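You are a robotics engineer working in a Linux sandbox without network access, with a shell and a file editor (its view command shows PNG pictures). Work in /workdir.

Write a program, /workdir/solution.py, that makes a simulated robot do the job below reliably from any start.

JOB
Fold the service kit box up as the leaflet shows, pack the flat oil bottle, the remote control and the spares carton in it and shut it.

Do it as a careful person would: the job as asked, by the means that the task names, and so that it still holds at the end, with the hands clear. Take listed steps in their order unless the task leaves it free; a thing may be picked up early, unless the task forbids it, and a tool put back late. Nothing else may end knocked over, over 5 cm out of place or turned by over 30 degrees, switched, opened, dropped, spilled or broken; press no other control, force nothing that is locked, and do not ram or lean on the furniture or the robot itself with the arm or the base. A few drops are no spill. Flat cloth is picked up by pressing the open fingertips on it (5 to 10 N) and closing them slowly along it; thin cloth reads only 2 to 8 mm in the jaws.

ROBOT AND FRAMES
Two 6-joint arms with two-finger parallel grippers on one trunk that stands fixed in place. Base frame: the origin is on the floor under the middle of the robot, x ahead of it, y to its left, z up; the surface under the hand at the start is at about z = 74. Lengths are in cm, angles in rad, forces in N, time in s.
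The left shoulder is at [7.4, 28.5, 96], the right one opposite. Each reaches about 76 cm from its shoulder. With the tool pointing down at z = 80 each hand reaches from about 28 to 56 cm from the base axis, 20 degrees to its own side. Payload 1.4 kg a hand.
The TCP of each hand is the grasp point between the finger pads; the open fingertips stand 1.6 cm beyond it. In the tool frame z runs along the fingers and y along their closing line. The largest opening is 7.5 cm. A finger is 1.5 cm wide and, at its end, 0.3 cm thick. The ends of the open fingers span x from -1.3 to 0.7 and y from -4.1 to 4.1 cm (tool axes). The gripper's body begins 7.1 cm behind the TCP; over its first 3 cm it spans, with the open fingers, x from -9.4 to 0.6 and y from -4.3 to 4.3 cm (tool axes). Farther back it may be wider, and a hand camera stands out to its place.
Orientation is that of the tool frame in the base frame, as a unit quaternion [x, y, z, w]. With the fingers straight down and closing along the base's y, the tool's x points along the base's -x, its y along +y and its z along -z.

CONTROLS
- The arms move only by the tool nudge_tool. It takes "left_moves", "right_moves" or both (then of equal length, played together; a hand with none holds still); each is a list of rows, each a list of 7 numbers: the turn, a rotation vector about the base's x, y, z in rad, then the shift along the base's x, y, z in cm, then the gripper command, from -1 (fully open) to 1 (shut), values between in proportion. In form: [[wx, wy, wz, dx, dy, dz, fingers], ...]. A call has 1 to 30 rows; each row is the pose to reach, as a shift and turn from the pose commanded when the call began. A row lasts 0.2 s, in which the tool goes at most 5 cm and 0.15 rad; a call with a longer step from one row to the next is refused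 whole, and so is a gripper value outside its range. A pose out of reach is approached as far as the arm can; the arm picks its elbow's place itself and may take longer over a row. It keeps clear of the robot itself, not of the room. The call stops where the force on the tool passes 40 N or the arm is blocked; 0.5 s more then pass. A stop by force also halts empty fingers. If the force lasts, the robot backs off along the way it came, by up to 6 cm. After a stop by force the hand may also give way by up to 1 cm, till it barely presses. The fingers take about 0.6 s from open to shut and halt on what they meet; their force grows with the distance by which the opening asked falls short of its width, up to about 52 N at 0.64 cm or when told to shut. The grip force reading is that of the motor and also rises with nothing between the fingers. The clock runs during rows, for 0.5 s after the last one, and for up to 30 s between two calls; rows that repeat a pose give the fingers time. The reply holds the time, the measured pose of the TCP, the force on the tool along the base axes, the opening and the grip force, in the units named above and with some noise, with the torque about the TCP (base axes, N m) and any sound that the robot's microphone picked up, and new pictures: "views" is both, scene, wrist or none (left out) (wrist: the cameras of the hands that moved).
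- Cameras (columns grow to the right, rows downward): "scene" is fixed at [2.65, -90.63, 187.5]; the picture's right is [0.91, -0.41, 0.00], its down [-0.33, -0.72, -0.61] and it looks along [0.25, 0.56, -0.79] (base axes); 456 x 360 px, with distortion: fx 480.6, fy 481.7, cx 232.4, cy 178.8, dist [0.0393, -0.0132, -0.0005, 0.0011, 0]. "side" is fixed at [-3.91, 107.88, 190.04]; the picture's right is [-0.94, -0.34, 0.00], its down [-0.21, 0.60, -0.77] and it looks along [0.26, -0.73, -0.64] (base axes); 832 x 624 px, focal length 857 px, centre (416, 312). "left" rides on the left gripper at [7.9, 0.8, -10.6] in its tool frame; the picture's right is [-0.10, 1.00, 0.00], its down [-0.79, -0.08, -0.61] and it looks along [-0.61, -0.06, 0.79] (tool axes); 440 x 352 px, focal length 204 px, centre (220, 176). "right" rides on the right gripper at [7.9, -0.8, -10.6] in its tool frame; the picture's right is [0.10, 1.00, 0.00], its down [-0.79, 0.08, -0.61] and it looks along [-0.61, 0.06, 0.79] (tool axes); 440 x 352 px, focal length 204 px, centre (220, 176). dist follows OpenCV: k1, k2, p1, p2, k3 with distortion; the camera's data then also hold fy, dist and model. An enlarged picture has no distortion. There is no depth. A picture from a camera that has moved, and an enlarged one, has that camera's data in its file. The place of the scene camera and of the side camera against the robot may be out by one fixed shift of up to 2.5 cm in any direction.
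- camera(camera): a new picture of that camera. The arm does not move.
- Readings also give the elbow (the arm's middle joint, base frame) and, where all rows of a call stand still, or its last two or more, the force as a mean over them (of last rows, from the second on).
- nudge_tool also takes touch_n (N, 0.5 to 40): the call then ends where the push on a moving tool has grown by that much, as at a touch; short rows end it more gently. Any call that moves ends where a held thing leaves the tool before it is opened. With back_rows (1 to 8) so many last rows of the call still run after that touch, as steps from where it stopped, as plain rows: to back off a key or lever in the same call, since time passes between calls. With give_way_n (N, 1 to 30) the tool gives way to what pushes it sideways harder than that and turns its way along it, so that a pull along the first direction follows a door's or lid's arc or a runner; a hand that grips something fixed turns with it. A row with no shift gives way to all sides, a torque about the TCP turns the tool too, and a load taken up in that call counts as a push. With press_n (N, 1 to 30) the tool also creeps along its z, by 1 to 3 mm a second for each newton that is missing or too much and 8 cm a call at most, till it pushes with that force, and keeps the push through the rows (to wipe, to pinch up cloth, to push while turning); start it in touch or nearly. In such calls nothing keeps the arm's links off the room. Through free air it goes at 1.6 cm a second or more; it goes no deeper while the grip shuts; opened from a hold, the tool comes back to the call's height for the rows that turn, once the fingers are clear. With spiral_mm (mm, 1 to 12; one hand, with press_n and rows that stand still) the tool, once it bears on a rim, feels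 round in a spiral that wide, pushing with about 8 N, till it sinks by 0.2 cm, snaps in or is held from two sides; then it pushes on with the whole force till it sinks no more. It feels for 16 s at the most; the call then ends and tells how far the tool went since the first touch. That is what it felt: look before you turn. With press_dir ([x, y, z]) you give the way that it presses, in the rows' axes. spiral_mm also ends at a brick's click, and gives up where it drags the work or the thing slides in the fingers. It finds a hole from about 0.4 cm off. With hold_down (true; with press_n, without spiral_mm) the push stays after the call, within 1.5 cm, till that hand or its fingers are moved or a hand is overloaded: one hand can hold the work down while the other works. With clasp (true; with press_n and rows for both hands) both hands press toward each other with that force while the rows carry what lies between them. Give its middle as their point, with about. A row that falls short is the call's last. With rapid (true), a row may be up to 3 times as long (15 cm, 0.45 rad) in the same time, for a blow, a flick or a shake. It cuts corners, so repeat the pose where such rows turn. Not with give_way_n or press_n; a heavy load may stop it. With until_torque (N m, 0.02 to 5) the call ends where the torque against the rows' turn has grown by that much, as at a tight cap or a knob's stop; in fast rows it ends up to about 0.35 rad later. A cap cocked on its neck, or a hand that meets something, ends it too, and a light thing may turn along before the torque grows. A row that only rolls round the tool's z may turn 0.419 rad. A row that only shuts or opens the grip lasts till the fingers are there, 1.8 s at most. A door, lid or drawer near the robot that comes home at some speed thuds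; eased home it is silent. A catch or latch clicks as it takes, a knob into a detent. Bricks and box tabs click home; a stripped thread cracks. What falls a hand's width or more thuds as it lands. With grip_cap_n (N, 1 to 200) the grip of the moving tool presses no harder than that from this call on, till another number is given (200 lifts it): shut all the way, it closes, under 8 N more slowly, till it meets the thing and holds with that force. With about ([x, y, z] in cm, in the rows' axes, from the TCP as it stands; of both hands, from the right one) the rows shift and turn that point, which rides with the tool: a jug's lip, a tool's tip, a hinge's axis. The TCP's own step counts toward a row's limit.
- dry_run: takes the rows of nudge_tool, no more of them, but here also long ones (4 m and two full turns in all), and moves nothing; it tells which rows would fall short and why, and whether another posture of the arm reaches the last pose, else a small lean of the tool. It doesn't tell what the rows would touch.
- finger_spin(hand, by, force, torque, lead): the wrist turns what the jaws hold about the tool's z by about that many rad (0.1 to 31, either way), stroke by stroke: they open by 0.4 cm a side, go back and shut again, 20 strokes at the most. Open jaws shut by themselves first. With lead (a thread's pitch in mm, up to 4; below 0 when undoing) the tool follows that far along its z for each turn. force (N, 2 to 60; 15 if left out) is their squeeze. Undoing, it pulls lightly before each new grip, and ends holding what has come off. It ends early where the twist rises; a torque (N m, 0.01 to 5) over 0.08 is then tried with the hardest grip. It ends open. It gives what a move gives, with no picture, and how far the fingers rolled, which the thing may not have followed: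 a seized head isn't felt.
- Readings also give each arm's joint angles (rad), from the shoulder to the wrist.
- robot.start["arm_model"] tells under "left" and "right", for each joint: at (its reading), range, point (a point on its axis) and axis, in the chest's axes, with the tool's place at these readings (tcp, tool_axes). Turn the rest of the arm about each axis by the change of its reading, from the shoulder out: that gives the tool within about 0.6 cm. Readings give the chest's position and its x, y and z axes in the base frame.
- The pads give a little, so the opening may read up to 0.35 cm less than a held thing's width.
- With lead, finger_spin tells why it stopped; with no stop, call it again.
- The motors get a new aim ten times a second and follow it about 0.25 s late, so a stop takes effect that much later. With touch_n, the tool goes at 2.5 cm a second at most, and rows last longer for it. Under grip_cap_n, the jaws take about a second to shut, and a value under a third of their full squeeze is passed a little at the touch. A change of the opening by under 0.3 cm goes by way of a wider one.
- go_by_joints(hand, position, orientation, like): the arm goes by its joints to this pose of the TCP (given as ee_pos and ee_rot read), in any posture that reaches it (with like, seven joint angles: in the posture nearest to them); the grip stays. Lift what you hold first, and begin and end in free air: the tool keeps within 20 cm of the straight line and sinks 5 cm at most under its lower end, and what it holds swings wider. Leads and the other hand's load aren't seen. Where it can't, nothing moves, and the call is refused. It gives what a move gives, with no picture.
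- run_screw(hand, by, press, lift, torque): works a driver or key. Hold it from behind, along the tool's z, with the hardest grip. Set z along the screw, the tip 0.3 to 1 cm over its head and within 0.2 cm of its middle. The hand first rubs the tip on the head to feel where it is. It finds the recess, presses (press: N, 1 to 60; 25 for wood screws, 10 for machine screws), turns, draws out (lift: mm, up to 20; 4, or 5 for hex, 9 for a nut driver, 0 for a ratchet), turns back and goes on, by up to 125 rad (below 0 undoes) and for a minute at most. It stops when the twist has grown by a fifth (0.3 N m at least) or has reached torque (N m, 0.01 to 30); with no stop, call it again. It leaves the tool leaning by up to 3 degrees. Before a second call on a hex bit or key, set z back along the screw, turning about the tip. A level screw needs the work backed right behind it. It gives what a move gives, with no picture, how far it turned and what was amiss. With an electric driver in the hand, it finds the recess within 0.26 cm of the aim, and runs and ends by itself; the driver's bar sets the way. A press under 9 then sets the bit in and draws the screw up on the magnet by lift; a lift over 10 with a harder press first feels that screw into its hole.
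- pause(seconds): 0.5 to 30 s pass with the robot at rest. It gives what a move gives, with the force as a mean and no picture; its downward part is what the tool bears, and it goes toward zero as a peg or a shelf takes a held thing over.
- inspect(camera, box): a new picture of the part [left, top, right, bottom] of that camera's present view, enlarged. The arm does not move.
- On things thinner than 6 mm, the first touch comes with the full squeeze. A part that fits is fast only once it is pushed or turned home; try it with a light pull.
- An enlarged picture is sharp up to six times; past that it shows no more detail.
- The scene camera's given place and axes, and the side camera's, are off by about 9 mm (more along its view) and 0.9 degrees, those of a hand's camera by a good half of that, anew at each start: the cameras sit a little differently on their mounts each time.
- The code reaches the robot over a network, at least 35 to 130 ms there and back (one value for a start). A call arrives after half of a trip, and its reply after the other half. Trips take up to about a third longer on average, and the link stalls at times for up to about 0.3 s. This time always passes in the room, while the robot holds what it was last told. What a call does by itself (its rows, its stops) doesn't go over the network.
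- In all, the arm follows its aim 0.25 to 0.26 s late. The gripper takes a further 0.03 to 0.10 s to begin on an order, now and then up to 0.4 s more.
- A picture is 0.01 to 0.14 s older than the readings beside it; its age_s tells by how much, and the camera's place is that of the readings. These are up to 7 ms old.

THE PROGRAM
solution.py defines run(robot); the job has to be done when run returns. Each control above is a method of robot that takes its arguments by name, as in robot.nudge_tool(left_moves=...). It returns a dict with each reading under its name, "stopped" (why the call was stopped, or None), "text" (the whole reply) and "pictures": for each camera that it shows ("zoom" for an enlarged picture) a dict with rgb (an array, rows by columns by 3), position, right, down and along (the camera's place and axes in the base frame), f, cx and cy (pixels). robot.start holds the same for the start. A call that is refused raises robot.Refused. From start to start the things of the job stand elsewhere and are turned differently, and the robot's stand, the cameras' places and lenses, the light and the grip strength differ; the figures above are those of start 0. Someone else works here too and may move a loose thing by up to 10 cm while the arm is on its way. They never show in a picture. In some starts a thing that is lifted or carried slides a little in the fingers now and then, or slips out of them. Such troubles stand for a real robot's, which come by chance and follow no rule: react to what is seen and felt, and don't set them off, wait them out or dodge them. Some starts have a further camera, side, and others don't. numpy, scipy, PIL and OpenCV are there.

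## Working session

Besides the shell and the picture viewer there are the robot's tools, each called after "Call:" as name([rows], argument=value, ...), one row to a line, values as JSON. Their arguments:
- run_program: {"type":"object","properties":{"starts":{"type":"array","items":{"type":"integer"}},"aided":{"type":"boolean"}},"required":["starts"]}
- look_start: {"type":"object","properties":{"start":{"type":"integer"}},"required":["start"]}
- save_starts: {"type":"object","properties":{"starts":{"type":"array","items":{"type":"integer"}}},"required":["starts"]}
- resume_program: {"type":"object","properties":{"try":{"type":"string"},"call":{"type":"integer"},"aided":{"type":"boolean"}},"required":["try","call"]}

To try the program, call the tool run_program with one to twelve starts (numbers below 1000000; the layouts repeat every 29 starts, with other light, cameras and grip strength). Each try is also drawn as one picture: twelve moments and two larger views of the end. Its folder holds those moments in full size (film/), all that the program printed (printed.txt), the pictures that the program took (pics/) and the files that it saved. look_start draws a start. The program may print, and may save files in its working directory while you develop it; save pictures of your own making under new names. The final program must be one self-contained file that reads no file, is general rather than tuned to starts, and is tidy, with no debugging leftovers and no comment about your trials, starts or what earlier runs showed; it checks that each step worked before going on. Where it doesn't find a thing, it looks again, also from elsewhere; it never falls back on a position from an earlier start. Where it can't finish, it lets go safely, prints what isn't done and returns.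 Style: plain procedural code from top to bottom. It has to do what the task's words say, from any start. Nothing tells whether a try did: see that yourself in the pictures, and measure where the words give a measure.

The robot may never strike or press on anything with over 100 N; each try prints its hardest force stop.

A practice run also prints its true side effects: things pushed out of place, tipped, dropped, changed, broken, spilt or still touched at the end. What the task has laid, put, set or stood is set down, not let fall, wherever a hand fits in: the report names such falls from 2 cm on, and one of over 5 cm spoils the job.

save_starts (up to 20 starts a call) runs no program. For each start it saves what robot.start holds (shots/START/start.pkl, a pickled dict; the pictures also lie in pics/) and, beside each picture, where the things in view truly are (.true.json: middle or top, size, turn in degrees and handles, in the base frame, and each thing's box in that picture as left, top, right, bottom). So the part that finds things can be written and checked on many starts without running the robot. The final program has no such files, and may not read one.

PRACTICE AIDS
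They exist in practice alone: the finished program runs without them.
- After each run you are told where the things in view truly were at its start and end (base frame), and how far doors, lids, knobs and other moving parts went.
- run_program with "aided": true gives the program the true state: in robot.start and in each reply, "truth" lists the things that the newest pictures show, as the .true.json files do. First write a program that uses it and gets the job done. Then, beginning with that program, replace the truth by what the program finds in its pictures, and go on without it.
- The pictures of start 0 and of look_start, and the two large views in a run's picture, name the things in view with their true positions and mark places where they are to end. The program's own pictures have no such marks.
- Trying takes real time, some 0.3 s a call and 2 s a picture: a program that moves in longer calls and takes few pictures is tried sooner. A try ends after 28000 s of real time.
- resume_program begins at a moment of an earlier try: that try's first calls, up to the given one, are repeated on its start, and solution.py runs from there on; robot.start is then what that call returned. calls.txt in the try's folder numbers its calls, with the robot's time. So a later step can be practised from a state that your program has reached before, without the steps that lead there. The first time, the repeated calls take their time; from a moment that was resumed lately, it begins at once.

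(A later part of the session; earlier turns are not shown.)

```bash
cd /workdir/dev; cat p2_see.py p3_setup.py
```

```text
# ---------------------------------------------------------------- the box

CARD = 0.3
# name: parent, a point of the crease, its axis, outline (cm, on the flat blank; y towards the lid)
PANELS = {
    'base': (None, None, None, [(-10.15, -8.15), (10.15, -8.15), (10.15, 8.15), (-10.15, 8.15)]),
    'front': ('base', (0, -8.15), -X, [(-10.35, -8.15), (-10.35, -12.97), (10.35, -12.97), (10.35, -8.15)]),
    'top': ('front', (0, -12.97), -X, [(-9.9, -12.97), (-9.9, -13.66), (9.9, -13.66), (9.9, -12.97)]),
    'inner': ('top', (0, -13.66), -X, [(-9.9, -13.66), (-9.7, -18.3), (-7.4, -18.3), (-7.25, -18.6), (-4.1, -18.6),
                                       (-3.95, -18.3), (3.95, -18.3), (4.1, -18.6), (7.25, -18.6), (7.4, -18.3),
                                       (9.7, -18.3), (9.9, -13.66)]),
    'back': ('base', (0, 8.15), X, [(10.2, 8.15), (10.2, 12.95), (-10.2, 12.95), (-10.2, 8.15)]),
    'lid': ('back', (0, 12.95), X, [(9.75, 12.95), (9.75, 28.27), (-9.75, 28.27), (-9.75, 12.95)]),
    'flap': ('lid', (0, 28.27), X, [(9.2, 28.27), (8.05, 32.19), (-8.05, 32.19), (-9.2, 28.27)]),
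}
for side, sign in (('+', 1), ('-', -1)):
    for name, parent, point, axis, outline in (
            ('side', 'base', (10.15, 0), -sign * Y, [(10.15, -7.85), (14.97, -7.85), (14.97, 7.85), (10.15, 7.85)]),
            ('ear', 'side' + side, (0, -7.82), -X,
             [(10.55, -7.82), (10.55, -13.8), (13.85, -13.8), (14.85, -12.1), (14.85, -7.82)]),
            ('rear', 'side' + side, (0, 7.82), X,
             [(14.85, 7.82), (14.85, 11.6), (13.85, 13.35), (10.55, 13.35), (10.55, 7.82)]),
            ('wing', 'lid', (9.7, 0), -sign * Y,
             [(9.7, 13.5), (10.8, 13.7), (12, 14.8), (13, 16.4), (13.75, 18), (13.75, 26), (9.7, 27.6)])):
        PANELS[name + side] = (parent, (sign * point[0], point[1]), axis, [(sign * x, y) for x, y in outline[::sign]])
CREASES = list(PANELS)[1:]


def cut_edges():
    """Points on the cut edges of each panel, with the outward direction there."""
    outlines = {n: np.float32(p[3]) for n, p in PANELS.items()}
    found = []
    for name, outline in outlines.items():
        for a, b in zip(outline, np.roll(outline, -1, 0)):
            length = np.linalg.norm(b - a)
            out = vec(b[1] - a[1], a[0] - b[0]) / length
            for share in np.linspace(0.12, 0.88, int(length * 1.6)) if length > 1.5 else []:
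                p = a + share * (b - a)
                if all(cv2.pointPolygonTest(o, tuple(p + 0.6 * out), False) < 0 for o in outlines.values()):
                    found.append((list(PANELS).index(name), *p, 0, *out, 0))
    found = np.array(found)
    return found[:, 0].astype(int), found[:, 1:4], found[:, 4:]


EDGE_PANEL, EDGE_POINT, EDGE_OUT = cut_edges()


def box_frame(est=None):
    """Middle of the base's underside, and the box's axes."""
    box = (est or S['est'])['box']
    return vec(box[0], box[1], (est or S['est'])['table'][0]), turn(Z, box[2])


def on_box(x, y, z=0.0):
    origin, axes = box_frame()
    return origin + axes @ vec(x, y, z)


def box_dir(x, y, z=0.0):
    return box_frame()[1] @ vec(x, y, z)


def angle(name):
    return S['est'][name][0] / DEG


def with_angles(angles):
    """The estimates with some creases at other angles (degrees)."""
    return {**S['est'], **{name: vec(a * DEG) for name, a in angles.items()}}


def expect(angles):
    S['est'] = with_angles(angles)


def panel_frames(est):
    """For each panel the rotation and shift from the flat blank to the base frame."""
    origin, axes = box_frame(est)
    frames = {'base': (axes, origin + Z * CARD / 2)}
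    for name in CREASES:
        parent, point, axis, _ = PANELS[name]
        R, t = frames[parent]
        fold = turn(axis, est[name][0])
        frames[name] = R @ fold, t + R @ (vec(*point, 0) - fold @ vec(*point, 0))
    return frames


# ---------------------------------------------------------------- seeing

MAP_X, MAP_Y = np.arange(10, 90, 0.5), np.arange(-70, 62, 0.5)
FINGERTIP = vec(0.47, 3.9, 1.57)
# How far each unknown may be out before any picture is taken.
ARM_DOUBT = vec(0.012, 0.02, 0.025, 0.04, 0.04, 0.04, 0.5, 0.25, 0.5, 0.007, 0.007, 0.005)
PLAY = vec(1, 1.5, 2, 2.5, 2, 2.5) / 1000


def picture_axes(pic):
    return np.column_stack([pic['right'], pic['down'], pic['along']])


def take_view(camera, pic):
    """A picture with what is needed to place its camera."""
    view = {'camera': camera, 'rgb': pic['rgb'], 'f': vec(pic['f'], pic.get('fy', pic['f'])),
            'centre': vec(pic['cx'], pic['cy']) - 0.5, 'at': vec(*pic['position']), 'axes': picture_axes(pic)}
    if pic.get('dist') is not None and np.any(pic['dist']):
        K = np.array([[view['f'][0], 0, view['centre'][0]], [0, view['f'][1], view['centre'][1]], [0, 0, 1]])
        view['rgb'] = cv2.undistort(np.ascontiguousarray(pic['rgb']), K, np.array(pic['dist'], float))
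    if camera in HANDS:
        view['q'] = link_angles(camera)
        view['opening'] = S['reply'][camera + '_grip_width']
    return view


def look(camera):
    return take_view(camera, call('camera', camera=camera)['pictures'][camera])


def mount(hand, est):
    at, axes = S['mount'][hand]
    return at + est[hand][6:9], turn(est[hand][9:]) @ axes


def camera_pose(view, est, play=0):
    camera = view['camera']
    if camera not in HANDS:
        return view['at'] + est[camera][:3], turn(est[camera][3:]) @ view['axes']
    p, R = chain(camera, view['q'] + est[camera][:6] + play)[:2]
    at, axes = mount(camera, est)
    return p + R @ at, R @ axes


def project(view, pose, points):
    local = (points - pose[0]) @ pose[1]
    return view['f'] * local[..., :2] / np.maximum(local[..., 2:], 0.5) + view['centre']


def sample(image, pixels, **args):
    return map_coordinates(image, [pixels[..., 1], pixels[..., 0]], order=1, **args)


def start_estimates(start):
    S['est'] = {'box': np.zeros(3), 'table': vec(74), 'scene': np.zeros(6), 'side': np.zeros(6),
                'left': np.zeros(12), 'right': np.zeros(12), **{name: np.zeros(1) for name in CREASES}}
    S.update(mount={}, items={}, felt={}, far=np.full(len(MAP_Y), 200.0), scene=take_view('scene', start['pictures']['scene']))
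    for hand in HANDS:
        R = Rotation.from_quat(start[hand + '_ee_rot']).as_matrix()
        pic = start['pictures'][hand]
        S['mount'][hand] = R.T @ (vec(*pic['position']) - start[hand + '_ee_pos']), R.T @ picture_axes(pic)


def edge_points(est):
    """The cut edges' points on the card's inner face, a step outward and a step along, in the base frame."""
    frames = list(panel_frames(est).values())
    R, t = np.array([f[0] for f in frames])[EDGE_PANEL], np.array([f[1] for f in frames])[EDGE_PANEL]
    place = lambda v: np.einsum('nij,nj->ni', R, v)
    return place(EDGE_POINT + Z * CARD / 2) + t, place(EDGE_OUT), place(cross(Z, EDGE_OUT))


def match_edges(view, est, play, reach):
    """For each edge point, the place nearby where card gives way to something else."""
    if 'warm' not in view:
        rgb = view['rgb'].astype(np.float32)
        view['warm'] = cv2.GaussianBlur(rgb[..., 0] - rgb[..., 2], (0, 0), 0.6)
        grey = rgb.mean(2)
        dark = (grey < 0.55 * np.median(grey[view['warm'] >= np.percentile(view['warm'], 90)])).astype(np.uint8)
        view['hidden'] = cv2.dilate(cv2.erode(dark, None, iterations=3), None, iterations=6).astype(np.float32)
    pose = camera_pose(view, est, play)
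    points, out, along = edge_points(est)
    at = project(view, pose, points)
    d = project(view, pose, points + 0.1 * along) - at
    normal = np.c_[-d[:, 1], d[:, 0]] / (np.linalg.norm(d, axis=1)[:, None] + 1e-9)
    normal *= np.sign(((project(view, pose, points + 0.1 * out) - at) * normal).sum(1))[:, None]
    line = at[:, None] + normal[:, None] * np.arange(-reach - 1, reach + 1.01, 0.25)[:, None]
    warm = sample(view['warm'], line, mode='nearest')
    drop = (warm[:, :-8] - warm[:, 8:]) * (sample(view['hidden'], line, cval=1)[:, 4:-4] < 0.01)
    best, strength = drop.argmax(1), drop.max(1)
    good = (strength > max(0.35 * np.percentile(strength, 92), 6)) & (best > 0) & (best < drop.shape[1] - 1)
    return np.flatnonzero(good), line[good, best[good] + 4], normal[good]


def adjust(views, doubt, reaches, prior=None, extra=None, play_doubt=PLAY):
    """Fit the unknowns named in doubt (name: standard deviations) to the edges seen in the views.
    Returns the new estimates, and for each view the number of edge points that agree."""
    prior = prior or S['est']
    names = list(doubt)
    scale = np.concatenate([doubt[n] for n in names] + [play_doubt] * len(views))
    cuts = np.cumsum([len(doubt[n]) for n in names])

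    def unpack(x):
        parts = np.split(x * scale, cuts)
        return {**S['est'], **{n: prior[n] + d for n, d in zip(names, parts)}}, parts[-1].reshape(-1, 6)

    def errors(x, only=None):
        est, play = unpack(x)
        points = edge_points(est)[0]
        out = [((project(v, camera_pose(v, est, play[i]), points[m[0]]) - m[1]) * m[2]).sum(1)
               if only in (None, i) else now[i] for i, (v, m) in enumerate(zip(views, matches))]
        return out + [extra(est) if extra else np.zeros(0)]

    x = np.concatenate([S['est'][n] - prior[n] for n in names] + [np.zeros(6 * len(views))]) / scale
    for reach in reaches:
        est, play = unpack(x)
        matches = [match_edges(v, est, play[i], reach) for i, v in enumerate(views)]
        now = errors(x)
        e = np.concatenate(now)
        J = np.column_stack([np.concatenate(errors(x + 1e-3 * d, (k - cuts[-1]) // 6 if k >= cuts[-1] else None)) - e
                             for k, d in enumerate(np.eye(len(x)))]) / 1e-3
        noise, edge, dx = max(0.5, reach / 5), np.arange(len(e)) < len(e) - len(now[-1]), np.zeros(len(x))
        for _ in range(6):
            weight = np.where(edge, 0.2 / (noise ** 2 + (e + J @ dx) ** 2), 1)
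            dx = -np.linalg.solve(J.T @ (J * weight[:, None]) + np.eye(len(x)), J.T @ (weight * e) + x)
        x = x + dx
    return unpack(x)[0], [int((np.abs(e) < 1).sum()) for e in errors(x)[:-1]]


def find_fingertips(hand, views):
    """Pixels of the two open fingertips, from pictures with different things behind them."""
    grey = np.median([v['rgb'].astype(np.float32).mean(2) for v in views], 0)
    at, axes = S['mount'][hand]
    found = []
    for sign in (-1, 1):
        u, v = np.int32(project(views[0], (at, axes), FINGERTIP * vec(1, sign, 1)))
        patch = cv2.resize(grey[v - 16:v + 24, u - 20:u + 20], None, fx=5, fy=5, interpolation=cv2.INTER_CUBIC)
        dark = (patch < (np.percentile(patch[-40:], 15) + np.median(patch[:60])) / 2).astype(np.uint8)
        labels = cv2.connectedComponents(cv2.morphologyEx(dark, cv2.MORPH_OPEN, np.ones((7, 7))))[1]
        rows, cols = np.nonzero(labels == np.bincount(labels[-1][labels[-1] > 0], minlength=2).argmax())
        top = rows.min()
        found.append(vec(u - 20 + (cols[rows < top + 8].mean() - 2) / 5, v - 16 + (top - 2.5) / 5))
    return np.array(found)


def calibrate(views):
    """Joint offsets, camera mounts and the blank's place from pictures of the flat blank."""
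    start = dict(S['est'])
    tips = {h: find_fingertips(h, [v for v in views if v['camera'] == h]) for h in HANDS}
    lens = {v['camera']: v for v in views}

    def tip_errors(est):
        both = np.array([FINGERTIP * vec(1, -1, 1), FINGERTIP])
        return np.concatenate([(project(lens[h], mount(h, est), both) - tips[h]).ravel() / 0.4 for h in HANDS])

    doubt = {'box': vec(2, 2, 0.05), 'table': vec(0.3), 'left': ARM_DOUBT, 'right': ARM_DOUBT}
    S['est'], agree = adjust(views, doubt, (28, 22, 16, 12, 8, 5, 3, 2), start, tip_errors)
    S['tips'] = tips
    return agree


# ---------------------------------------------------------------- getting about

def by_joints(hand, goal, via=5, start=None):
    """Goals along the joint-space line from the present goal."""
    start = start or S['goal'][hand]
    ends = [solve_arm(hand, g['p'] - TIP * g['R'][:, 2], g['R'])[0] for g in (start, {**start, **goal})]
    way = []
    for share in np.linspace(0, 1, via + 1)[1:]:
        p, R = chain(hand, ends[0] + share * (ends[1] - ends[0]))[:2]
        way.append({**goal, 'p': p + TIP * R[:, 2], 'R': R})
    return way


def outward(hand, p):
    """Level direction from the shoulder to a point."""
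    return unit((p - SHOULDER[hand]) * vec(1, 1, 0))


def natural(hand, p, lean=0.0, roll=0.0, swing=0.0):
    """Fingers down at p, leaning away from the shoulder and to its left, rolled about their axis."""
    out = outward(hand, p)
    left = cross(Z, out)
    return turn(left, -lean) @ turn(out, swing) @ tool_axes(-Z, left) @ turn(Z, roll)


def rest(hand):
    p = SHOULDER[hand] + vec(24, 2 if hand == 'left' else -2, -2)
    return {'p': p, 'R': natural(hand, p), 'f': np.zeros(3)}


def room(hand, goal):
    return solve_arm(hand, goal['p'] - TIP * goal['R'][:, 2], goal['R'])[1]


def viewpoint(hand, target, roll, swing, height):
    """A goal from which the hand's camera has the target a little above the fingertips in its picture."""
    best = None
    for lean in np.arange(-0.3, 0.71, 0.1):
        p = target + height * Z
        for _ in range(3):
            R = natural(hand, p, lean, roll, swing)
            eye, sight = R @ vec(7.9, 0, -12.2), R @ vec(-0.45, 0, 0.89)
            p = target + sight * (height + eye[2]) / sight[2] - eye
        goal = {'p': p, 'R': R, 'w': OPEN}
        score = min(room(hand, goal), 0.2) * 5 - abs(lean) * 0.3
        if best is None or score > best[0]:
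            best = score, goal
    return best[1]


def survey():
    """Both hands look at the flat blank from several postures."""
    views = []
    for hand in HANDS:
        move(step=4, **{OTHER[hand]: by_joints(OTHER[hand], rest(OTHER[hand]))})
        for roll, swing, height, y in ((0, 0, 18, 7), (1.2, 0.25, 11, 2), (0.2, -0.35, 9, 10), (-1.2, -0.1, 14, 7), (-0.4, 0.35, 9, 0)):
            goal = viewpoint(hand, on_box(0, y), roll, swing, height)
            if room(hand, goal) > 0.03:
                reply = move(step=4, views='wrist', **{hand: by_joints(hand, goal)})
                views.append(take_view(hand, reply['pictures'][hand]))
    agree = calibrate(views)
    for hand in HANDS:
        S['goal'][hand]['p'], S['goal'][hand]['R'] = hand_pose(hand)
    return agree


# Corners of the gripper's body and of the camera, and balls round them, from the fingertips in tool axes.
HULL = np.array([(x, y, z) for x in (-9.4, 0.6) for y in (-4.3, 4.3) for z in (-8.7, -14)]
                + [(x, y, z) for x in (6, 10) for y in (-3, 3) for z in (-11.5, -15)])
BODY = np.array([(-2, 2, -10.5, 3), (-2, -2, -10.5, 3), (-7, 2, -10.5, 3), (-7, -2, -10.5, 3), (-4.8, 0, -14, 5.8),
                 (3, 0, -13, 1.5), (8.3, 0, -12.7, 2.5)])
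FINGER = np.array([(0, 0.1, -0.3, 0.5), (-0.3, 0.2, -1.5, 0.8), (-1.3, 0.2, -1.8, 0.6), (-0.3, 0.3, -3, 0.8), (-1.4, 0.3, -3, 0.7),
                   (-2.5, 0.3, -3.2, 0.7), (-0.6, 0.7, -5, 1.1), (-2.3, 0.7, -5, 1), (-3.9, 0.7, -5, 1), (-1, 1.2, -7, 1.5),
< truncated lines 323-326 >
...ommanded=False):
    """Middles and radii of balls that hold the arm at a goal, or at the command that gives the goal's force."""
    q = solve_arm(hand, goal['p'] - TIP * goal['R'][:, 2], goal['R'])[0]
    p, R, at, _ = chain(hand, q + torques(hand, q, goal) / STIFF if commanded else q)
    arm = [at[4]] + [at[3] + share * (at[2] - at[3]) for share in (0, 0.25, 0.5, 0.75, 1)]
    finger = FINGER + vec(0, goal['w'] / 2, 0, 0)
    tool = np.vstack([BODY, finger, finger * vec(1, -1, 1, 1)])
    return np.vstack([p + (tool[:, :3] + TIP * Z) @ R.T, arm]), np.r_[tool[:, 3], 6.8, [6] * 5]


def card_balls(*changes):
    """Small balls all over those parts of the card that stand up, now and with the given angles changed."""
    points = [np.full((1, 3), 999.0)]
    for change in ({},) + changes:
        for name, (R, t) in panel_frames(with_angles(change)).items():
            low, high = np.min(PANELS[name][3], 0), np.max(PANELS[name][3], 0)
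            grid = np.meshgrid(*[np.linspace(a, b, int(b - a) + 2) for a, b in zip(low, high)], [0])
            points.append(np.reshape(grid, (3, -1)).T @ R.T + t)
    points = np.vstack(points)
    points = points[points[:, 2] > S['est']['table'][0] + 1.5]
    return points, np.full(len(points), 0.3)


def gap(a, b):
    return (cdist(a[0], b[0]) - a[1][:, None] - b[1]).min()


def away_from(balls, point):
    """The balls apart from those level with a point or below it that lie close by."""
    keep = (np.linalg.norm(balls[0] - point, axis=1) > 6) | (balls[0][:, 2] > point[2] + 0.3)
    return balls[0][keep], balls[1][keep]


def swept(hand, goals):
    balls = [arm_balls(hand, goal) for goal in goals] + [arm_balls(hand, goal, True) for goal in goals if np.any(goal['f'])]
    return tuple(map(np.concatenate, zip(*balls)))


def margin(hand, goal):
    """Room to the joint limits, the bench, the leaflet and the robot's own stand; above 0 the goal can be used."""
    q, left = solve_arm(hand, goal['p'] - TIP * goal['R'][:, 2], goal['R'])
    if left < 0.03:
        return left - 0.03
    p, _, at, _ = chain(hand, q)
    if np.any(goal['f']):
        aim = q + torques(hand, q, goal) / STIFF
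        left = min(left, (aim - LOW).min(), (HIGH - aim).min(), (12 - np.linalg.norm(chain(hand, aim)[0] - p)) / 10)
    hull = goal['p'] + HULL @ goal['R'].T
    points, radius = np.vstack([hull, at[3:5]]), np.r_[np.full(len(hull), 1.5), 5.5, 5.5]
    stand = np.maximum.reduce([points[:, 0] - 15, points[:, 2] - 89.3, np.abs(points[:, 1]) - 42]) - radius
    heights = hull[:, 2] - S['est']['table'][0]
    leaflet = np.interp(hull[:, 1], MAP_Y, S['far']) + 0.35 * heights - hull[:, 0] - 1.5
    return min(left - 0.03, stand.min() / 20, (heights.min() - 1) / 20, leaflet.min() / 10)


def ranked(hand, way, options, cost):
    """The options whose way(hand, *option) the hand can follow, as (merit, option, goals), best first."""
    found = []
    for option in itertools.product(*options):
        goals, least = way(hand, *option), 0.2
        for goal in goals:
            least = min(least, margin(hand, goal))
            if least < 0:
                break
        else:
            found.append((least - cost(hand, *option), option, goals))
    return sorted(found, key=lambda f: -f[0])


def choose(way, options, cost, hands=HANDS):
    """The hand and the options that suit a way best and keep its body off the card."""
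    card = card_balls()
    found = [(*f, hand) for hand in hands for f in ranked(hand, way, options, cost)]
    for _, option, goals, hand in sorted(found, key=lambda f: -f[0]):
        if all(gap(arm_balls(hand, goal), away_from(card, goal['p'])) > 0 for goal in goals):
            return hand, option
    raise Trouble('no hand can reach the work')


def aim(tip, R, w=0.0, finger=0, f=(0, 0, 0)):
    """The goal that puts one fingertip (1 or -1; 0 for their middle) at tip."""
    return {'p': tip - finger * w / 2 * R[:, 1], 'R': R, 'w': w, 'e': finger * w / 2, 'f': vec(*f)}


def above(hand, goal, height):
    """A goal raised, and leant outward as far as the arm needs for that."""
    p = goal['p'] + height * Z
    tries = [{**goal, 'p': p, 'R': turn(cross(outward(hand, p), Z), lean) @ goal['R'], 'f': np.zeros(3)}
             for lean in np.arange(0, 0.5, 0.06)]
    return next((g for g in tries if room(hand, g) > 0.04), tries[0])


def choose_pair(way, options, cost, spots, force, *changes):
    """A hand and options for the work, and the goal with which the other hand holds the card down meanwhile.
    spots lists (price, point) where it may do so."""
    def holding(hand, spot, lean, roll, swing):
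        return [aim(spots[spot][1], natural(hand, spots[spot][1], lean, roll, swing), f=-force * Z)]

    best, card = (-np.inf, None), card_balls(*changes)
    spots = [spot for spot in spots if spot[1][0] > S['edge'] + 2]
    for hand in HANDS:
        works = ranked(hand, way, options, cost)[:40]
        holds = works and ranked(OTHER[hand], holding,
                                 (range(len(spots)), (-0.15, 0.05, 0.25, 0.45, 0.7), np.arange(-1.6, 1.7, 0.8), (-0.5, -0.25, 0, 0.25, 0.5)),
                                 lambda hand, spot, lean, roll, swing: spots[spot][0] + 0.4 * (lean ** 2 + swing ** 2))
        holds = [(h[0], h[2][0], arm_balls(OTHER[hand], h[2][0])) for h in holds]
        holds = [h for h in holds if gap(h[2], away_from(card, h[1]['p'])) > 1]
        for merit, option, goals in works:
            busy = swept(hand, goals + [above(hand, goals[0], 7), above(hand, goals[-1], 7)])
            for worth, hold, still in holds:
                if merit + worth <= best[0]:
                    break
                free = gap(busy, still)
                if free > 2.5 and merit + worth + min(free - 5, 0) / 30 > best[0]:
                    best = merit + worth + min(free - 5, 0) / 30, (hand, option, hold)
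    if best[1] is None:
        raise Trouble('the two hands cannot reach the work together')
    return best[1]


def joints_of(hand, goal):
    return solve_arm(hand, goal['p'] - TIP * goal['R'][:, 2], goal['R'])[0]


def route(hand, now, goal, other):
    """The best of a few ways through free air, and how clear it keeps of the other arm's balls."""
    a, b, home = joints_of(hand, now), joints_of(hand, goal), joints_of(hand, rest(hand))
    floor = min(now['p'][2], goal['p'][2]) - 1
    mix = lambda q, r, joints: np.where(np.isin(np.arange(6), joints), r, q)
    best = None
    for stops in ([], [mix(a, b, [5])], [mix(b, a, [5])], [mix(home, a, [5]), mix(home, b, [5])],
                  [mix(a, home, [1, 2, 3]), mix(b, home, [1, 2, 3])], [mix(a, home, [0]), mix(b, home, [0])]):
        way = []
        for q, r in zip([a] + stops, stops + [b]):
            for share in np.linspace(0, 1, 2 + int(np.abs((r - q) * vec(7, 7, 6, 4, 4, 3)).max()))[1:]:
                p, R = chain(hand, q + share * (r - q))[:2]
                way.append(above(hand, {**goal, 'p': p + TIP * R[:, 2], 'R': R}, max(floor - (p + TIP * R[:, 2])[2], 0)))
        way[-1] = goal
        clear = gap(swept(hand, way), other) - 9 * (min(margin(hand, g) for g in way) < -0.03)
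        if best is None or clear > best[0] + 0.1:
            best = clear, way
        if clear > 1.5:
            break
    return best


def over_card(hand, way):
    """The goals, raised where the card stands high near them."""
    card, raised = card_balls()[0], []
    for goal in way:
        top = card[np.linalg.norm(card[:, :2] - goal['p'][:2], axis=1) < 9, 2].max(initial=0)
        raised.append(above(hand, goal, max(top + 2.2 - goal['p'][2], 0)))
    return raised


def fly(ways, views=None):
    """Lead the hands along their ways through free air, and over whatever card stands up."""
    ways = {hand: over_card(hand, [S['goal'][hand]] + way) + way[-1:] for hand, way in ways.items()}
    for hand, way in ways.items():
        ways[hand] = [b for a, b in zip([S['goal'][hand]] + way, way) if np.linalg.norm(a['R'] - b['R']) + np.linalg.norm(a['p'] - b['p']) > 0.05] or way[-1:]
    reply = move(step=4.5, views=views, **ways)
    for hand, way in ways.items():
        if reply['stopped'] and 'held thing' in reply['stopped']:
            raise Trouble('what the %s hand held has slipped out' % hand)
        if reply['stopped'] or np.linalg.norm(miss(hand)) > 1.5:
            say('fly', hand, miss(hand))
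            resume_from_readings(hand)
            reply = move(views=views, **{hand: [above(hand, S['goal'][hand], 2), way[-1]]})
            if reply['stopped'] or np.linalg.norm(miss(hand)) > 1.5:
                resume_from_readings(hand)
                raise Trouble('the %s hand did not get through' % hand)
    return reply


def travel(hand, goal, views=None):
    """Through free air to a goal, clear of the other arm."""
    now = {**S['goal'][hand], 'f': np.zeros(3)}
    clear, way = route(hand, now, {**now, **goal}, arm_balls(OTHER[hand], S['goal'][OTHER[hand]]))
    if clear < 0: say('route', hand, clear)
    return fly({hand: way}, views)


def withdraw(*hands):
    """The hands go back to their resting places together, keeping their rolls."""
    ways = {}
    for hand in hands or HANDS:
        p, R = chain(hand, np.r_[joints_of(hand, rest(hand))[:5], joints_of(hand, S['goal'][hand])[5]])[:2]
        if np.linalg.norm(p + TIP * R[:, 2] - S['goal'][hand]['p']) > 1:
            ways[hand] = by_joints(hand, {'p': p + TIP * R[:, 2], 'R': R, 'f': np.zeros(3)})
    if ways:
        fly(ways)


def back_off(hand, length):
    """Let the force go and draw the hand back along its fingers."""
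    goal = S['goal'][hand]
    move(**{hand: [{'f': np.zeros(3)}, above(hand, {**goal, 'p': goal['p'] - length * goal['R'][:, 2]}, 0)]})


def release():
    """After a mishap: stop pushing, set down what is held, let go and lift both hands."""
    for hand in HANDS:
        p, R = hand_pose(hand)
        width = S['reply'][hand + '_grip_width']
        move(**{hand: {'p': p, 'R': R, 'f': np.zeros(3)}})
        if S.pop('holding ' + hand, False) and width > 1.5:
            move(step=1, touch_n=8, **{hand: above(hand, S['goal'][hand], S['est']['table'][0] + 0.5 - p[2])})
        move(still=2, grip_cap_n=200, **{hand: {'w': min(width + 1.5, OPEN) if width > 0.1 else 0}})
    for hand in sorted(HANDS, key=lambda hand: -S['goal'][hand]['p'][2]):
        low = S['est']['table'][0] + 13 - S['goal'][hand]['p'][2]
        if low > 0:
            move(**{hand: above(hand, S['goal'][hand], low)})


def fingertip(hand):
    """Where the fingertip that does the work is."""
    p, R = hand_pose(hand)
    return p + S['goal'][hand]['e'] * R[:, 1]


def push(hand, goals, most=14, gain=0.6):
    """Along the goals one by one, adding to their forces what the fingertip turns out to need."""
    more = np.zeros(3)
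    for goal in goals:
        f = goal['f'] + more
        goal_now = {**goal, 'f': f * min(1, most / (np.linalg.norm(f) + 1e-9))}
        reply = move(step=0.7, views=V, **{hand: goal_now})
        if 'held thing' in (reply['stopped'] or ''):
            reply = move(step=0.7, views=V, **{hand: goal_now})
        if reply['stopped'] and 'held thing' not in reply['stopped']:
            raise Trouble('the %s hand was stopped while pushing' % hand)
        short = goal['p'] + goal['e'] * goal['R'][:, 1] - fingertip(hand)
        trace(hand)
        if np.linalg.norm(short) > 3.5:
            move(**{hand: {'f': np.zeros(3)}})
            raise Trouble('the %s hand lost its touch' % hand)
        lever = np.column_stack([torques(hand, S['want'][hand], {**goal, 'f': d}) for d in np.eye(3)])
        more = S['goal'][hand]['f'] - goal['f'] + gain * np.linalg.solve(100 * lever.T @ (lever / STIFF[:, None]), short)


def take_hold(hand, hold):
    travel(hand, above(hand, hold, 7))
    move(still=2, **{hand: [above(hand, hold, 0.5), above(hand, hold, 0.2), hold]})
    if np.linalg.norm(miss(hand)) > 1.6:
        raise Trouble('the %s hand did not come down on the card' % hand)


def let_go(hand):
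    move(**{hand: [{'f': np.zeros(3)}, above(hand, S['goal'][hand], 7)]})


def spots_at(xs, ys, best=(0, 0), price=0.01):
    """Places on the card to hold it down at, dearer the farther they lie from the best one."""
    return [(price * np.hypot(x - best[0], y - best[1]), on_box(x, y, CARD)) for x in xs for y in ys]


# ---------------------------------------------------------------- looking

def wrist_views(reply):
    return [take_view(hand, pic) for hand, pic in reply['pictures'].items() if hand in HANDS]


def scene_view():
    """The scene camera's picture of the box, enlarged."""
    scene = S['scene']
    corners = np.array([on_box(x, y, z) for x in (-17, 17) for y in (-20, 34) for z in (0, 8)])
    pixels = np.clip(project(scene, camera_pose(scene, S['est']), corners), 0, scene['rgb'].shape[1::-1])
    if np.ptp(pixels, axis=0).min() < 30:
        return []
    box = [int(v) for v in (*pixels.min(0), *pixels.max(0))]
    return [take_view('scene', call('inspect', camera='scene', box=box)['pictures']['zoom'])]


def look_around(stations):
    """Both hands look over the bench from stations (x, y to the hand's own side, lean, turn outward)."""
    views = []
    for x, y, lean, swing in stations:
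        ways = {}
        for hand, sign in zip(HANDS, (1, -1)):
            R = turn(Z, sign * swing) @ turn(Y, -lean) @ tool_axes(-Z, Y)
            ways[hand] = by_joints(hand, {'p': vec(x, sign * y, S['est']['table'][0] + 27), 'R': R, 'w': 0.0})
        views += wrist_views(fly(ways, 'wrist'))
    return views


def observe(name=None):
    """The hands look along the box from its two ends, and the estimates follow what they see."""
    withdraw()
    views, ways = scene_view(), {}
    for end, y in ((-1, -15), (1, 29)):
        def way(hand, back, lean):
            R = tool_axes(box_dir(0, -0.3 * end, -1) + lean * X, box_dir(end, 0))
            return over_card(hand, [{'p': on_box(0, y, 22) - back * X, 'R': R, 'w': 0.0, 'f': np.zeros(3)}])

        hand = 'left' if box_dir(0, end)[1] > 0 else 'right'
        found = ranked(hand, way, ((0, 5, 10, 15), (0, 0.25, 0.5)), lambda hand, back, lean: 0.05 * back + lean)
        if found:
            ways[hand] = by_joints(hand, found[0][2][0])
    views += wrist_views(fly(ways, 'wrist')) if ways else []
    S['views'] = views
    track(views, name)


def until(done, name, step, *args, tries=4):
    """Do a step, look at what came of it, and go on till it has worked. name is the panel that it bends."""
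    for attempt in range(tries + 1):
        if done():
            return
        if attempt == tries:
            raise Trouble('%s did not work' % ' '.join([step.__name__.replace('_', ' ')] + [a for a in args if isinstance(a, str)]))
        try:
            step(*args)
        except Trouble as why:
            print('Trying again:', why)
            say('TROUBLE', why)
            release()
        observe(name)
```

```bash
cd /workdir/dev; sed -n 72,82p p3_setup.py; cat p4_fold.py
```

```text
BODY = np.array([(-2, 2, -10.5, 3), (-2, -2, -10.5, 3), (-7, 2, -10.5, 3), (-7, -2, -10.5, 3), (-4.8, 0, -14, 5.8),
                 (3, 0, -13, 1.5), (8.3, 0, -12.7, 2.5)])
FINGER = np.array([(0, 0.1, -0.3, 0.5), (-0.3, 0.2, -1.5, 0.8), (-1.3, 0.2, -1.8, 0.6), (-0.3, 0.3, -3, 0.8), (-1.4, 0.3, -3, 0.7),
                   (-2.5, 0.3, -3.2, 0.7), (-0.6, 0.7, -5, 1.1), (-2.3, 0.7, -5, 1), (-3.9, 0.7, -5, 1), (-1, 1.2, -7, 1.5),
                   (-3.5, 1.2, -7, 1.5), (-5.7, 1.2, -7, 1.5), (-7.9, 1.2, -7.3, 1.4)])


def arm_balls(hand, goal, commanded=False):
    """Middles and radii of balls that hold the arm at a goal, or at the command that gives the goal's force."""
    q = solve_arm(hand, goal['p'] - TIP * goal['R'][:, 2], goal['R'])[0]
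    p, R, at, _ = chain(hand, q + torques(hand, q, goal) / STIFF if commanded else q)


# ---------------------------------------------------------------- sliding the box

def passage(target, share):
    """The estimates with the box part of the way to a target (x, y, turn); it turns first."""
    now = S['est']['box']
    return {**S['est'], 'box': now + (target - now) * vec(share, share, min(1.5 * share, 1))}


def crease(name):
    """A point of a panel's crease, its axis, the way the unfolded panel lies from it, and the inner normal there."""
    parent, point, axis, _ = PANELS[name]
    R, t = panel_frames(S['est'])[parent]
    return t + R @ vec(*point, 0), R @ axis, R @ cross(Z, axis), R[:, 2]


def askew(axis, out, tilt, lean, finger):
    """Fingers down across a crease: tilted over it, leaning along it, the given finger on the outside."""
    return turn(axis, tilt) @ turn(out, lean) @ tool_axes(-Z, finger * out)


def slide(target):
    """One hand presses on the base and the other on the lid, and they slide the card to the target."""
    def way(hand, x, y, lean, swing):
        places = [origin + axes @ vec(x, y, CARD) for origin, axes in (box_frame(passage(target, k / 6)) for k in range(7))]
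        goals = [aim(p, natural(hand, p, lean, 0, swing), f=-9 * Z) for p in places]
        for a, b in zip(goals, goals[1:]):
            b['f'] = b['f'] + 2 * (b['p'] - a['p']) / max(np.linalg.norm(b['p'] - a['p']), 0.2)
        return goals

    ways = {}
    for hand, sign in zip(HANDS, (1, -1)):
        y = 21 if sign * box_dir(0, 1)[1] > 0 else -2
        xs = [x for x in (-4, 0, 4) if on_box(x, y)[0] > S['edge'] + 2]
        option = choose(way, (xs, (y,), (0, 0.2, 0.4, 0.6), (-0.25, 0, 0.25)),
                        lambda hand, x, y, lean, swing: 0.01 * abs(x) + 0.3 * lean ** 2 + 0.1 * abs(swing + 0.25 * sign), (hand,))[1]
        ways[hand] = way(hand, *option)
        say('slide', hand, option)
    withdraw()
    fly({hand: by_joints(hand, above(hand, ways[hand][0], 7)) for hand in HANDS})
    move(still=2, **{hand: [above(hand, way[0], 0.5), above(hand, way[0], 0.2), way[0]] for hand, way in ways.items()})
    if max(np.linalg.norm(miss(hand)) for hand in HANDS) > 1.6:
        raise Trouble('the hands did not come down on the card')
    move(step=0.8, still=2, **{hand: way[1:] for hand, way in ways.items()}); trace('left'); trace('right')
    move(**{hand: [{'f': np.zeros(3)}, above(hand, way[-1], 7)] for hand, way in ways.items()})
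    S['est']['box'] = target.copy()


def drag(target):
    """A hand takes one of the upright side walls and draws the box to the target."""
    def pose(hand, name, place, lean, finger, share, w=0.0):
        origin, axes = box_frame(passage(target, share))
        _, point, axis, _ = PANELS[name]
        return aim(origin + axes @ vec(point[0], place, 2.2), axes @ askew(axis, cross(Z, axis), 0, lean, finger), w)

    hand, option = choose(lambda hand, *o: [pose(hand, *o, share) for share in (0, 0.5, 1)],
                          (('side+', 'side-'), (-3, 0), np.arange(-0.6, 0.61, 0.15), (1, -1)),
                          lambda hand, name, place, lean, finger: 0.01 * abs(place) + 0.2 * lean ** 2)
    say('drag', hand, option)
    withdraw()
    start = pose(hand, *option, 0, 3.4)
    travel(hand, above(hand, start, 6))
    move(**{hand: start})
    move(still=4, grip_cap_n=30, **{hand: {'w': 0}})
    move(step=1.5, **{hand: [pose(hand, *option, share) for share in np.linspace(0.1, 1, 10)]}); trace(hand)
    settle(hand)
    move(still=2, grip_cap_n=200, **{hand: {'w': 3.4}})
    move(**{hand: above(hand, S['goal'][hand], 6)})
    S['est']['box'] = target.copy()


def bring(name=None):
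    """Have the box at the work place; for a panel on the robot's side, with its crease over the bench."""
    target = S['place'].copy()
    inward = 9 if name is None else 11.2 if crease(name)[2][0] < -0.5 else 7
    target[0] = max(target[0], S['edge'] + inward)
    until(lambda: (np.abs(S['est']['box'] - target) < (1.2, 2.2, 0.08)).all(), None,
          slide if angle('back') + angle('lid') < 6 else drag, target)


# ---------------------------------------------------------------- folding

LENGTH = {'side': 4.82, 'wing': 4.05, 'flap': 3.92, 'inner': 4.64, 'front': 10.1}
# Force (N) at the free edge under which a crease gives way.
YIELD = {'side': 4.7, 'wing': 5.2, 'flap': 7, 'inner': 5.5, 'front': 3}
# Points on the shut fingers, from their tips in tool axes.
SHUT = np.array([(x, side * np.interp(h, (0, 3, 7), (0.25, 0.7, 2.3)), -h) for h in np.arange(0, 7, 0.25)
                 for x in np.linspace(0.5, -0.5 - 0.87 * h, 5) for side in (1, -1)])
POSTURES = ((-0.15, 0.05, 0.25, 0.45, 0.65), np.arange(-1.8, 1.9, 0.3), (-0.5, -0.25, 0, 0.25, 0.5))


def springs_back(bent):
    """The angle at which a crease comes to rest after it was bent so far."""
    return 0.63 * (bent - 12)


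def raised(name):
    """The angle by which a panel's free edge stands up, as seen from its crease."""
    if name != 'front':
        return angle(name)
    R, t = panel_frames(S['est'])['inner']
    at, _, out, up = crease('front')
    edge = t + R @ vec(0, -18.3, 0) - at
    return np.arctan2(edge @ up, edge @ out) / DEG


def break_crease(name, places):
    """One fingertip holds the flat card down inside the crease. The other finger grips the panel's cut edge,
    which sticks to it and comes up as the hand tilts over."""
    at, axis, out, up = crease(name)
    length, need = LENGTH[name.strip('+-')], YIELD[name.strip('+-')]
    inside, first, top = 6.7 - length, -3, 21

    def pose(place, lean, finger, tilt, w, press=0.0):
        tip = at + place * box_dir(*np.abs(PANELS[name][2])) - inside * out + CARD / 2 * up
        return {**aim(tip, askew(axis, out, tilt * DEG, lean, finger), w + 0.6, -finger, -press * (Z + 0.07 * out)), 'w': w}

    def span(tilt):
        lift = max(0.1 + inside * np.sin(tilt * DEG), 0)
        return np.sqrt(length ** 2 - lift ** 2) + inside * np.cos(tilt * DEG)

    hand, (*option, press) = choose(
        lambda hand, *o: [pose(*o[:3], first, 6.5, o[3]), pose(*o[:3], top, 5.5, o[3])],
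        (places, np.arange(-0.2, 0.21, 0.05), (1, -1), (21, 18)),
        lambda hand, place, lean, finger, press: 0.01 * abs(place - np.mean(places)) + 10 * lean ** 2 - 0.03 * press)
    say('break', name, hand, option, press)
    withdraw()
    start = pose(*option, first, 7.4)
    travel(hand, above(hand, start, 6))
    move(**{hand: above(hand, start, 0.7)})
    settle(hand)
    goal, shut = pose(*option, first, 6.4, press), span(top) - 0.9
    move(step=0.4, **{hand: [start, {'f': goal['f'], 'e': 0.7 * start['e']}]}); trace(hand)
    move(still=6, grip_cap_n=2.3 * need, **{hand: {**goal, 'w': shut, 'e': 0.7 * goal['e']}}); trace(hand)
    for part in np.array_split(np.arange(first, top + 0.1), 3):
        off = np.clip(S['reply'][hand + '_grip_width'] + 0.1 - span(part[0]), -1, 0.3)
        move(**{hand: [{**pose(*option, tilt, span(tilt) + off, press), 'w': shut} for tilt in part]}); trace(hand)
    call('pause', seconds=3)
    move(step=0.7, **{hand: [pose(*option, top, OPEN, 10), pose(*option, 10, OPEN)]})
    move(grip_cap_n=200, **{hand: above(hand, pose(*option, 10, OPEN), 7)}, views=LAST); trace(hand)
    expect({'inner': 5, 'top': 9} if name == 'inner' else {name: 14})


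def push_over(name, places, spots, force, upto):
    """The other hand holds the card down while a finger gets under a panel's raised edge and takes it over."""
    at, axis, out, up = crease(name)
    length, need = LENGTH[name.strip('+-')], YIELD[name.strip('+-')]
    begin, felt = raised(name), np.zeros(3)
    need *= 1 if begin < 40 else 0.4
    lap = np.clip(length * np.sin(begin * DEG) - 0.2, 0.5, 1.4)

    def pose(place, tilt, lean, finger, a, off=0.0):
        ray, normal = turn(axis, a * DEG) @ out, turn(axis, a * DEG) @ up
        if a < 90:
            tip = length * ray - CARD / 2 * normal - np.interp(a, (45, 80), (lap, 1.4)) * up + off * out
            f = need * np.clip((a - begin) / max(begin + 5, 14), 0, 1) * normal - np.interp(a, (30, 60, 90), (7.5, 3.5, 0)) * ray
        else:
            tip, f = (length - 1.4) * ray - (CARD / 2 + off) * normal, 1.2 * need * normal
        return aim(at + place * box_dir(*np.abs(PANELS[name][2])) + tip + felt, askew(axis, out, tilt, lean, finger),
                   6.5, finger, f * (off == 0))

    hand, option, hold = choose_pair(
        lambda hand, *o: [pose(*o, begin, 0.9), pose(*o, max(begin, 35)), pose(*o, 90), pose(*o, upto)],
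        (places, (-0.06, -0.13, -0.2), np.arange(-0.6, 0.61, 0.15), (1, -1)),
        lambda hand, place, tilt, lean, finger: 0.015 * abs(place - np.mean(places)) + 0.5 * lean ** 2 + 0.3 * tilt,
        spots, force, {name: 90}, {name: upto})
    say('push', name, hand, option, 'hold', held(hold))
    withdraw()
    take_hold(OTHER[hand], hold); trace(OTHER[hand])
    felt += S['felt'].get((name, hand), 0)
    start = pose(*option, begin, 1)
    travel(hand, above(hand, start, 7))
    move(**{hand: above(hand, start, 0.6)})
    settle(hand)
    if begin < 40:
        if begin < 20:
            floor = {**start, 'p': vec(*start['p'][:2], on_box(0, 0)[2] + start['p'][2] - (start['p'] + start['e'] * start['R'][:, 1])[2])}
            move(step=0.4, still=2, **{hand: {**floor, 'f': -3 * Z}}); trace(hand)
            felt[2] = np.clip(miss(hand)[2], -0.3, 0.6)
        edge = pose(*option, begin)
        move(step=0.35, still=2, views=V, **{hand: [pose(*option, begin, 1), {**edge, 'f': -2 * out}, {'f': -5 * out}]}); trace(hand)
        if begin < 28:
            felt += np.clip(miss(hand) @ out, -1, 0.8) * out
            S['felt'][name, hand] = felt
        move(step=0.5, views=V, **{hand: [pose(*option, begin + more) for more in (6, 14, 24)]}); trace(hand)
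    else:
        move(**{hand: start})
    last = 136 if 'side' in name else upto
    steps = [a for a in (35, 52, 68, 84, 100, 114, 126, 136, 145) if begin + (30 if begin < 40 else 5) < a < last - 3]
    push(hand, [pose(*option, a) for a in steps + [last, last]])
    for a, harder in ((140, 8), (144, 11), (upto, 13)) if upto > last else ():
        goal = pose(*option, a)
        move(step=0.5, still=3, views=V, **{hand: {**goal, 'f': harder * unit(goal['f'])}}); trace(hand)
        if np.linalg.norm(miss(hand)) > 3:
            raise Trouble('the %s hand lost its touch' % hand)
        if miss(hand) @ unit(goal['f']) > 0.8:
            break
    if upto > 100:
        call('pause', seconds=12); trace(OTHER[hand])
    back = np.linspace(upto, 0.55 * upto, 4)[1:]
    move(step=1, views=LAST, **{hand: [pose(*option, a, 0.1) for a in back] + [above(hand, pose(*option, back[-1] - 10, 1), 6)]}); trace(hand)
    let_go(OTHER[hand])
    expect({name: springs_back(upto)})


def fold_panel(name):
    """One step toward a folded panel: off the bench if it lies flat, and else over."""
    bring(name if name[-1] in '+-' else None)
    sign = 1 if '+' in name else -1
    places = {'side': (-5, -2.5, 0, 2.5, 5), 'wing': (19, 21, 23, 25), 'flap': (-3, 0, 3), 'front': (-2, 0, 2)}[name.strip('+-')]
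    if LENGTH[name.strip('+-')] * np.sin(min(raised(name), 90) * DEG) < 0.5:
        break_crease('inner' if name == 'front' else name, places)
    elif 'side' in name:
        push_over(name, places, spots_at(-sign * vec(0, 2, 4, 5.5), (-3, 0, 3)), 22, 148)
    elif 'wing' in name:
        push_over(name, (22, 25), spots_at(sign * vec(-4, -1, 2), (14.5, 17), (2 * sign, 18), 0.02), 17, 153)
    elif name == 'flap':
        push_over(name, (-4, 0, 4), spots_at((-5, 0, 5), (19, 21), (0, 22)), 19, 92)
    else:
        push_over(name, places, spots_at((-3, 0, 3), (-1, 1, 3, 5)), 22, 92)


def turn_ear(name):
    """The shut fingers go round the corner and take the ear in with them."""
    bring()
    sx, sy = (1 if '+' in name else -1), (1 if 'rear' in name else -1)
    begin, upto = angle(name), 152 if 'rear' in name else 135
    steps = [a for a in (8, 22, 38, 58, 78, 100, 120, 138) if begin < a < upto] + [upto, upto]
    frames = {a: panel_frames(with_angles({name: a}))[name] for a in (begin, 8, 22, 38, 58, 80, 90, 100, 120, *steps)}

    def touch(R, a):
        """The fingertips' place on the blank, and from there to the point of the fingers that meets the ear."""
        share = np.clip(a / 70, 0, 1)
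        place = vec(sx * (11.3 + 1.7 * share), sy * (13.1 - 1.4 * share), 0)
        points = SHUT @ R.T @ frames[a][0]
        points = points[(np.abs(place + points)[:, :2] < (14.85, 13.8)).all(1)]
        return place, points[points[:, 2].argmax()]

    def pose(hand, lean, roll, swing, a, off=0.0, force=0.0):
        R, (axes, origin) = natural(hand, on_box(sx * 10, sy * 9), lean, roll, swing), frames[a]
        place, lead = touch(R, a)
        return aim(origin + axes @ (place - (CARD / 2 + lead[2] + off) * Z), R, f=force * axes[:, 2])

    def cost(hand, lean, roll, swing):
        R = natural(hand, on_box(sx * 10, sy * 9), lean, roll, swing)
        high = max(abs(sum(touch(R, a))[0]) - 10.15 for a in (8, 22, 38))
        return 0.15 * (lean ** 2 + swing ** 2) + 0.3 * max(high - 2.3, 0) + 0.08 * touch(R, upto)[1][2]

    hand, option, hold = choose_pair(
        lambda hand, *o: [pose(hand, *o, begin, 1.2), pose(hand, *o, 58 if begin < 58 else 100), pose(hand, *o, upto)],
        POSTURES, cost, spots_at(-sx * vec(-4, 0, 4), -sy * vec(-2, 2, 6), price=0.005), 20)
    say('ear', name, hand, option, 'hold', held(hold))
    withdraw()
    take_hold(OTHER[hand], hold)
    start = pose(hand, *option, begin, 1.2)
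    travel(hand, above(hand, start, 6))
    move(**{hand: start})
    push(hand, [pose(hand, *option, a, 0, 1.5) for a in steps], most=6)
    call('pause', seconds=6 if 'rear' in name else 3)
    move(step=1, views=LAST, **{hand: [pose(hand, *option, a, 0.1) for a in (120, 90, 80)] + [above(hand, pose(hand, *option, 80), 6)]}); trace(hand)
    let_go(OTHER[hand])
    expect({name: springs_back(upto)})


def stand_up(name):
    """One fingertip holds the base down while the other finger presses a side wall upright."""
    bring(name)
    at, axis, out, up = crease(name)

    def pose(place, tilt, lean, finger, w, force=0):
        R = askew(axis, out, tilt, lean, finger)
        return aim(at + place * box_dir(0, 1) - 1.5 * out + CARD / 2 * up, R, w, -finger, -force * Z)

    hand, option = choose(lambda hand, *o: [pose(*o, 4.5, 10), above(hand, pose(*o, 4.5), 7)],
                          ((-2, 0, 2), (0.03, 0.1, 0.2, 0.3), np.arange(-0.6, 0.61, 0.15), (1, -1)),
                          lambda hand, place, tilt, lean, finger: 0.01 * abs(place) + 0.4 * lean ** 2 + 0.3 * tilt)
    say('stand', name, hand, option)
    withdraw()
    travel(hand, above(hand, pose(*option, 5), 8))
    move(**{hand: [pose(*option, 5), pose(*option, 5, 10)]}); trace(hand)
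    shut = 1.5 * np.cos(option[1]) - 4.7 * np.sin(option[1]) - 0.2
    move(step=0.5, still=4, grip_cap_n=4, **{hand: pose(*option, max(shut, 0.5), 10)}); trace(hand)
    move(step=0.7, grip_cap_n=200, **{hand: [pose(*option, 4.5, 10), pose(*option, 4.5)]})
    move(views=LAST, **{hand: above(hand, pose(*option, 4.5), 8)}); trace(hand)
    expect({name: 88})


def roll_front():
    """One finger raises the front wall and takes the inner wall over the ears; then both squeeze it home."""
    bring()
    axis, out = box_dir(-1, 0), box_dir(0, -1)
    now = vec(angle('front'), angle('top'), angle('inner'))

    def pose(place, lean, finger, angles, tilt, f, off=0.0):
        angles = np.maximum(angles, now * vec(0, 1, 1))
        R, t = panel_frames(with_angles(dict(zip(('front', 'top', 'inner'), angles))))['inner']
        tip = t + R @ vec(place, np.interp(sum(angles), (100, 150), (-16.0, -17.0)), -CARD / 2) + off * out
        w = np.interp(sum(angles), (80, 110), (2, 5.5))
        if sum(angles) > 190:
            w = (on_box(0, -8.3) - tip) @ out / np.cos(tilt * DEG)
        return aim(tip, askew(axis, out, tilt * DEG, lean, finger), w, -finger, box_dir(0, *f))

    def straddle(place, lean, finger, y, z, tilt, w, f):
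        return aim(on_box(place, y, z), askew(axis, out, tilt * DEG, lean, finger), w, -finger, box_dir(0, *f))

    def way(hand, *o):
        if now[1] + now[2] < 70:
            goals = [pose(*o, now, -25, (0, 0), 3.3), pose(*o, now, -25, (0, 0)),
                     pose(*o, (70, now[1] + 4, now[2] + 4), -22, (1.5, 0)), pose(*o, (87, now[1] + 9, now[2] + 9), -15, (3, -1)),
                     pose(*o, (90, 28, 16), -15, (4, -4)), pose(*o, (90, 52, 20), -15, (3, -6.5))]
        else:
            goals = [straddle(*o, y, 6.3, -25, 7, (f, 0)) for y, f in ((-8.5, 0), (-5, 1.5), (-2.1, 3))]
        return goals + [pose(*o, (90, 72, 22), -15, (2.5, -8)), pose(*o, (90, 90, 26), -15, (2.5, -8)),
                        pose(*o, (90, 95, 38), -12, (3, -8)), pose(*o, (90, 95, 55), -6, (3, -6))]

    def squeeze(*o):
        return [straddle(*o, y, z, 8, w, (2, 0)) for y, z, w in ((-5.3, 1.1, 3.58), (-6, 0.9, 1.98), (-6.6, 0.9, 1.38), (-7.3, 0.9, 0.68))]

    hand, option, hold = choose_pair(lambda hand, *o: way(hand, *o)[::2] + squeeze(*o)[::3],
                                     ((-1.5, 0, 1.5), np.arange(-0.45, 0.46, 0.15), (1, -1)),
                                     lambda hand, place, lean, finger: 0.01 * abs(place) + 0.5 * lean ** 2,
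                                     spots_at((-3, 0, 3), (1, 3, 5, 7)), 22)
    say('roll', hand, option, 'hold', held(hold))
    goals = way(hand, *option)
    withdraw()
    take_hold(OTHER[hand], hold); trace(OTHER[hand])
    travel(hand, above(hand, goals[0], 5))
    move(views=V, **{hand: goals[0]}); trace(hand)
    push(hand, goals[1:], gain=0.4)
    heard = ''
    for goal in squeeze(*option):
        heard += move(step=0.5, still=3, views=V, **{hand: goal})['text']; trace(hand)
    for cap, down in ((7, 3), (10, 8), (14, 14), (20, 20), (12, 20), (8, 20)):
        if 'heard: click' in heard:
            break
        heard += move(step=0.5, still=6, grip_cap_n=cap, views=V, **{hand: {'w': 0, 'f': box_dir(0, 1, -down)}})['text']; trace(hand)
    move(still=2, grip_cap_n=200, **{hand: {'w': 3, 'f': np.zeros(3)}})
    move(views=LAST, **{hand: above(hand, S['goal'][hand], 11)}); trace(hand)
    let_go(OTHER[hand])
    expect({'front': 90, 'top': 85, 'inner': 95} if 'heard: click' in heard else {'front': 52, 'top': 55, 'inner': 63})


def raise_back():
    """One hand takes the flap and lifts the lid and the back wall by it."""
    bring()
    begin = max(angle('back'), 0)
    frames = {a: panel_frames(with_angles({'back': max(a, begin)}))['flap'] for a in range(0, 91, 10)}

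    def pose(hand, place, lean, finger, first, top, a, w=0.0, force=0.0):
        axes, origin = frames[a]
        tilt = max(first, angle('flap') - 90 + a)
        return aim(origin + axes @ vec(place, 29.4, 0), askew(box_dir(1, 0), box_dir(0, 1), tilt * DEG, lean, finger), w,
                   f=force * turn(box_dir(1, 0), a * DEG) @ box_dir(0, 0.5, 1))

    hand, option, hold = choose_pair(
        lambda hand, *o: [pose(hand, *o, a) for a in (0, o[-1], 30)],
        ((-4, 0, 4), np.arange(-0.6, 0.61, 0.15), (1, -1), (-30, -22), (60, 70, 80, 90)),
        lambda hand, place, lean, finger, first, top: 0.005 * abs(place) + 0.3 * lean ** 2 + 0.003 * (first - top),
        spots_at((-4, 0, 4), (-3, 0)), 16)
    say('raise', hand, option, 'hold', held(hold))
    withdraw()
    take_hold(OTHER[hand], hold)
    start, top = pose(hand, *option, 0, 4), option[-1]
    start['p'] = start['p'] + box_dir(0, 0.5, 0.6)
    travel(hand, {**start, 'p': start['p'] - 6 * start['R'][:, 2]})
    move(**{hand: start}); trace(hand)
    move(still=5, grip_cap_n=25, **{hand: pose(hand, *option, 0)}); trace(hand)
    move(step=1.2, **{hand: [pose(hand, *option, a, 0, 1.5) for a in range(10, top + 1, 10)]}); trace(hand)
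    call('pause', seconds=8)
    move(step=1.2, **{hand: [pose(hand, *option, a) for a in range(top - 10, top // 2 - 5, -10)]}); trace(hand)
    move(still=2, grip_cap_n=200, **{hand: {'w': 4}})
    away = S['goal'][hand]['p'] - 5 * S['goal'][hand]['R'][:, 2]
    move(views=LAST, **{hand: [{'p': away}, {'p': away + 3 * Z}]}); trace(hand)
    let_go(OTHER[hand])
    expect({'back': 0.3 * top})
```

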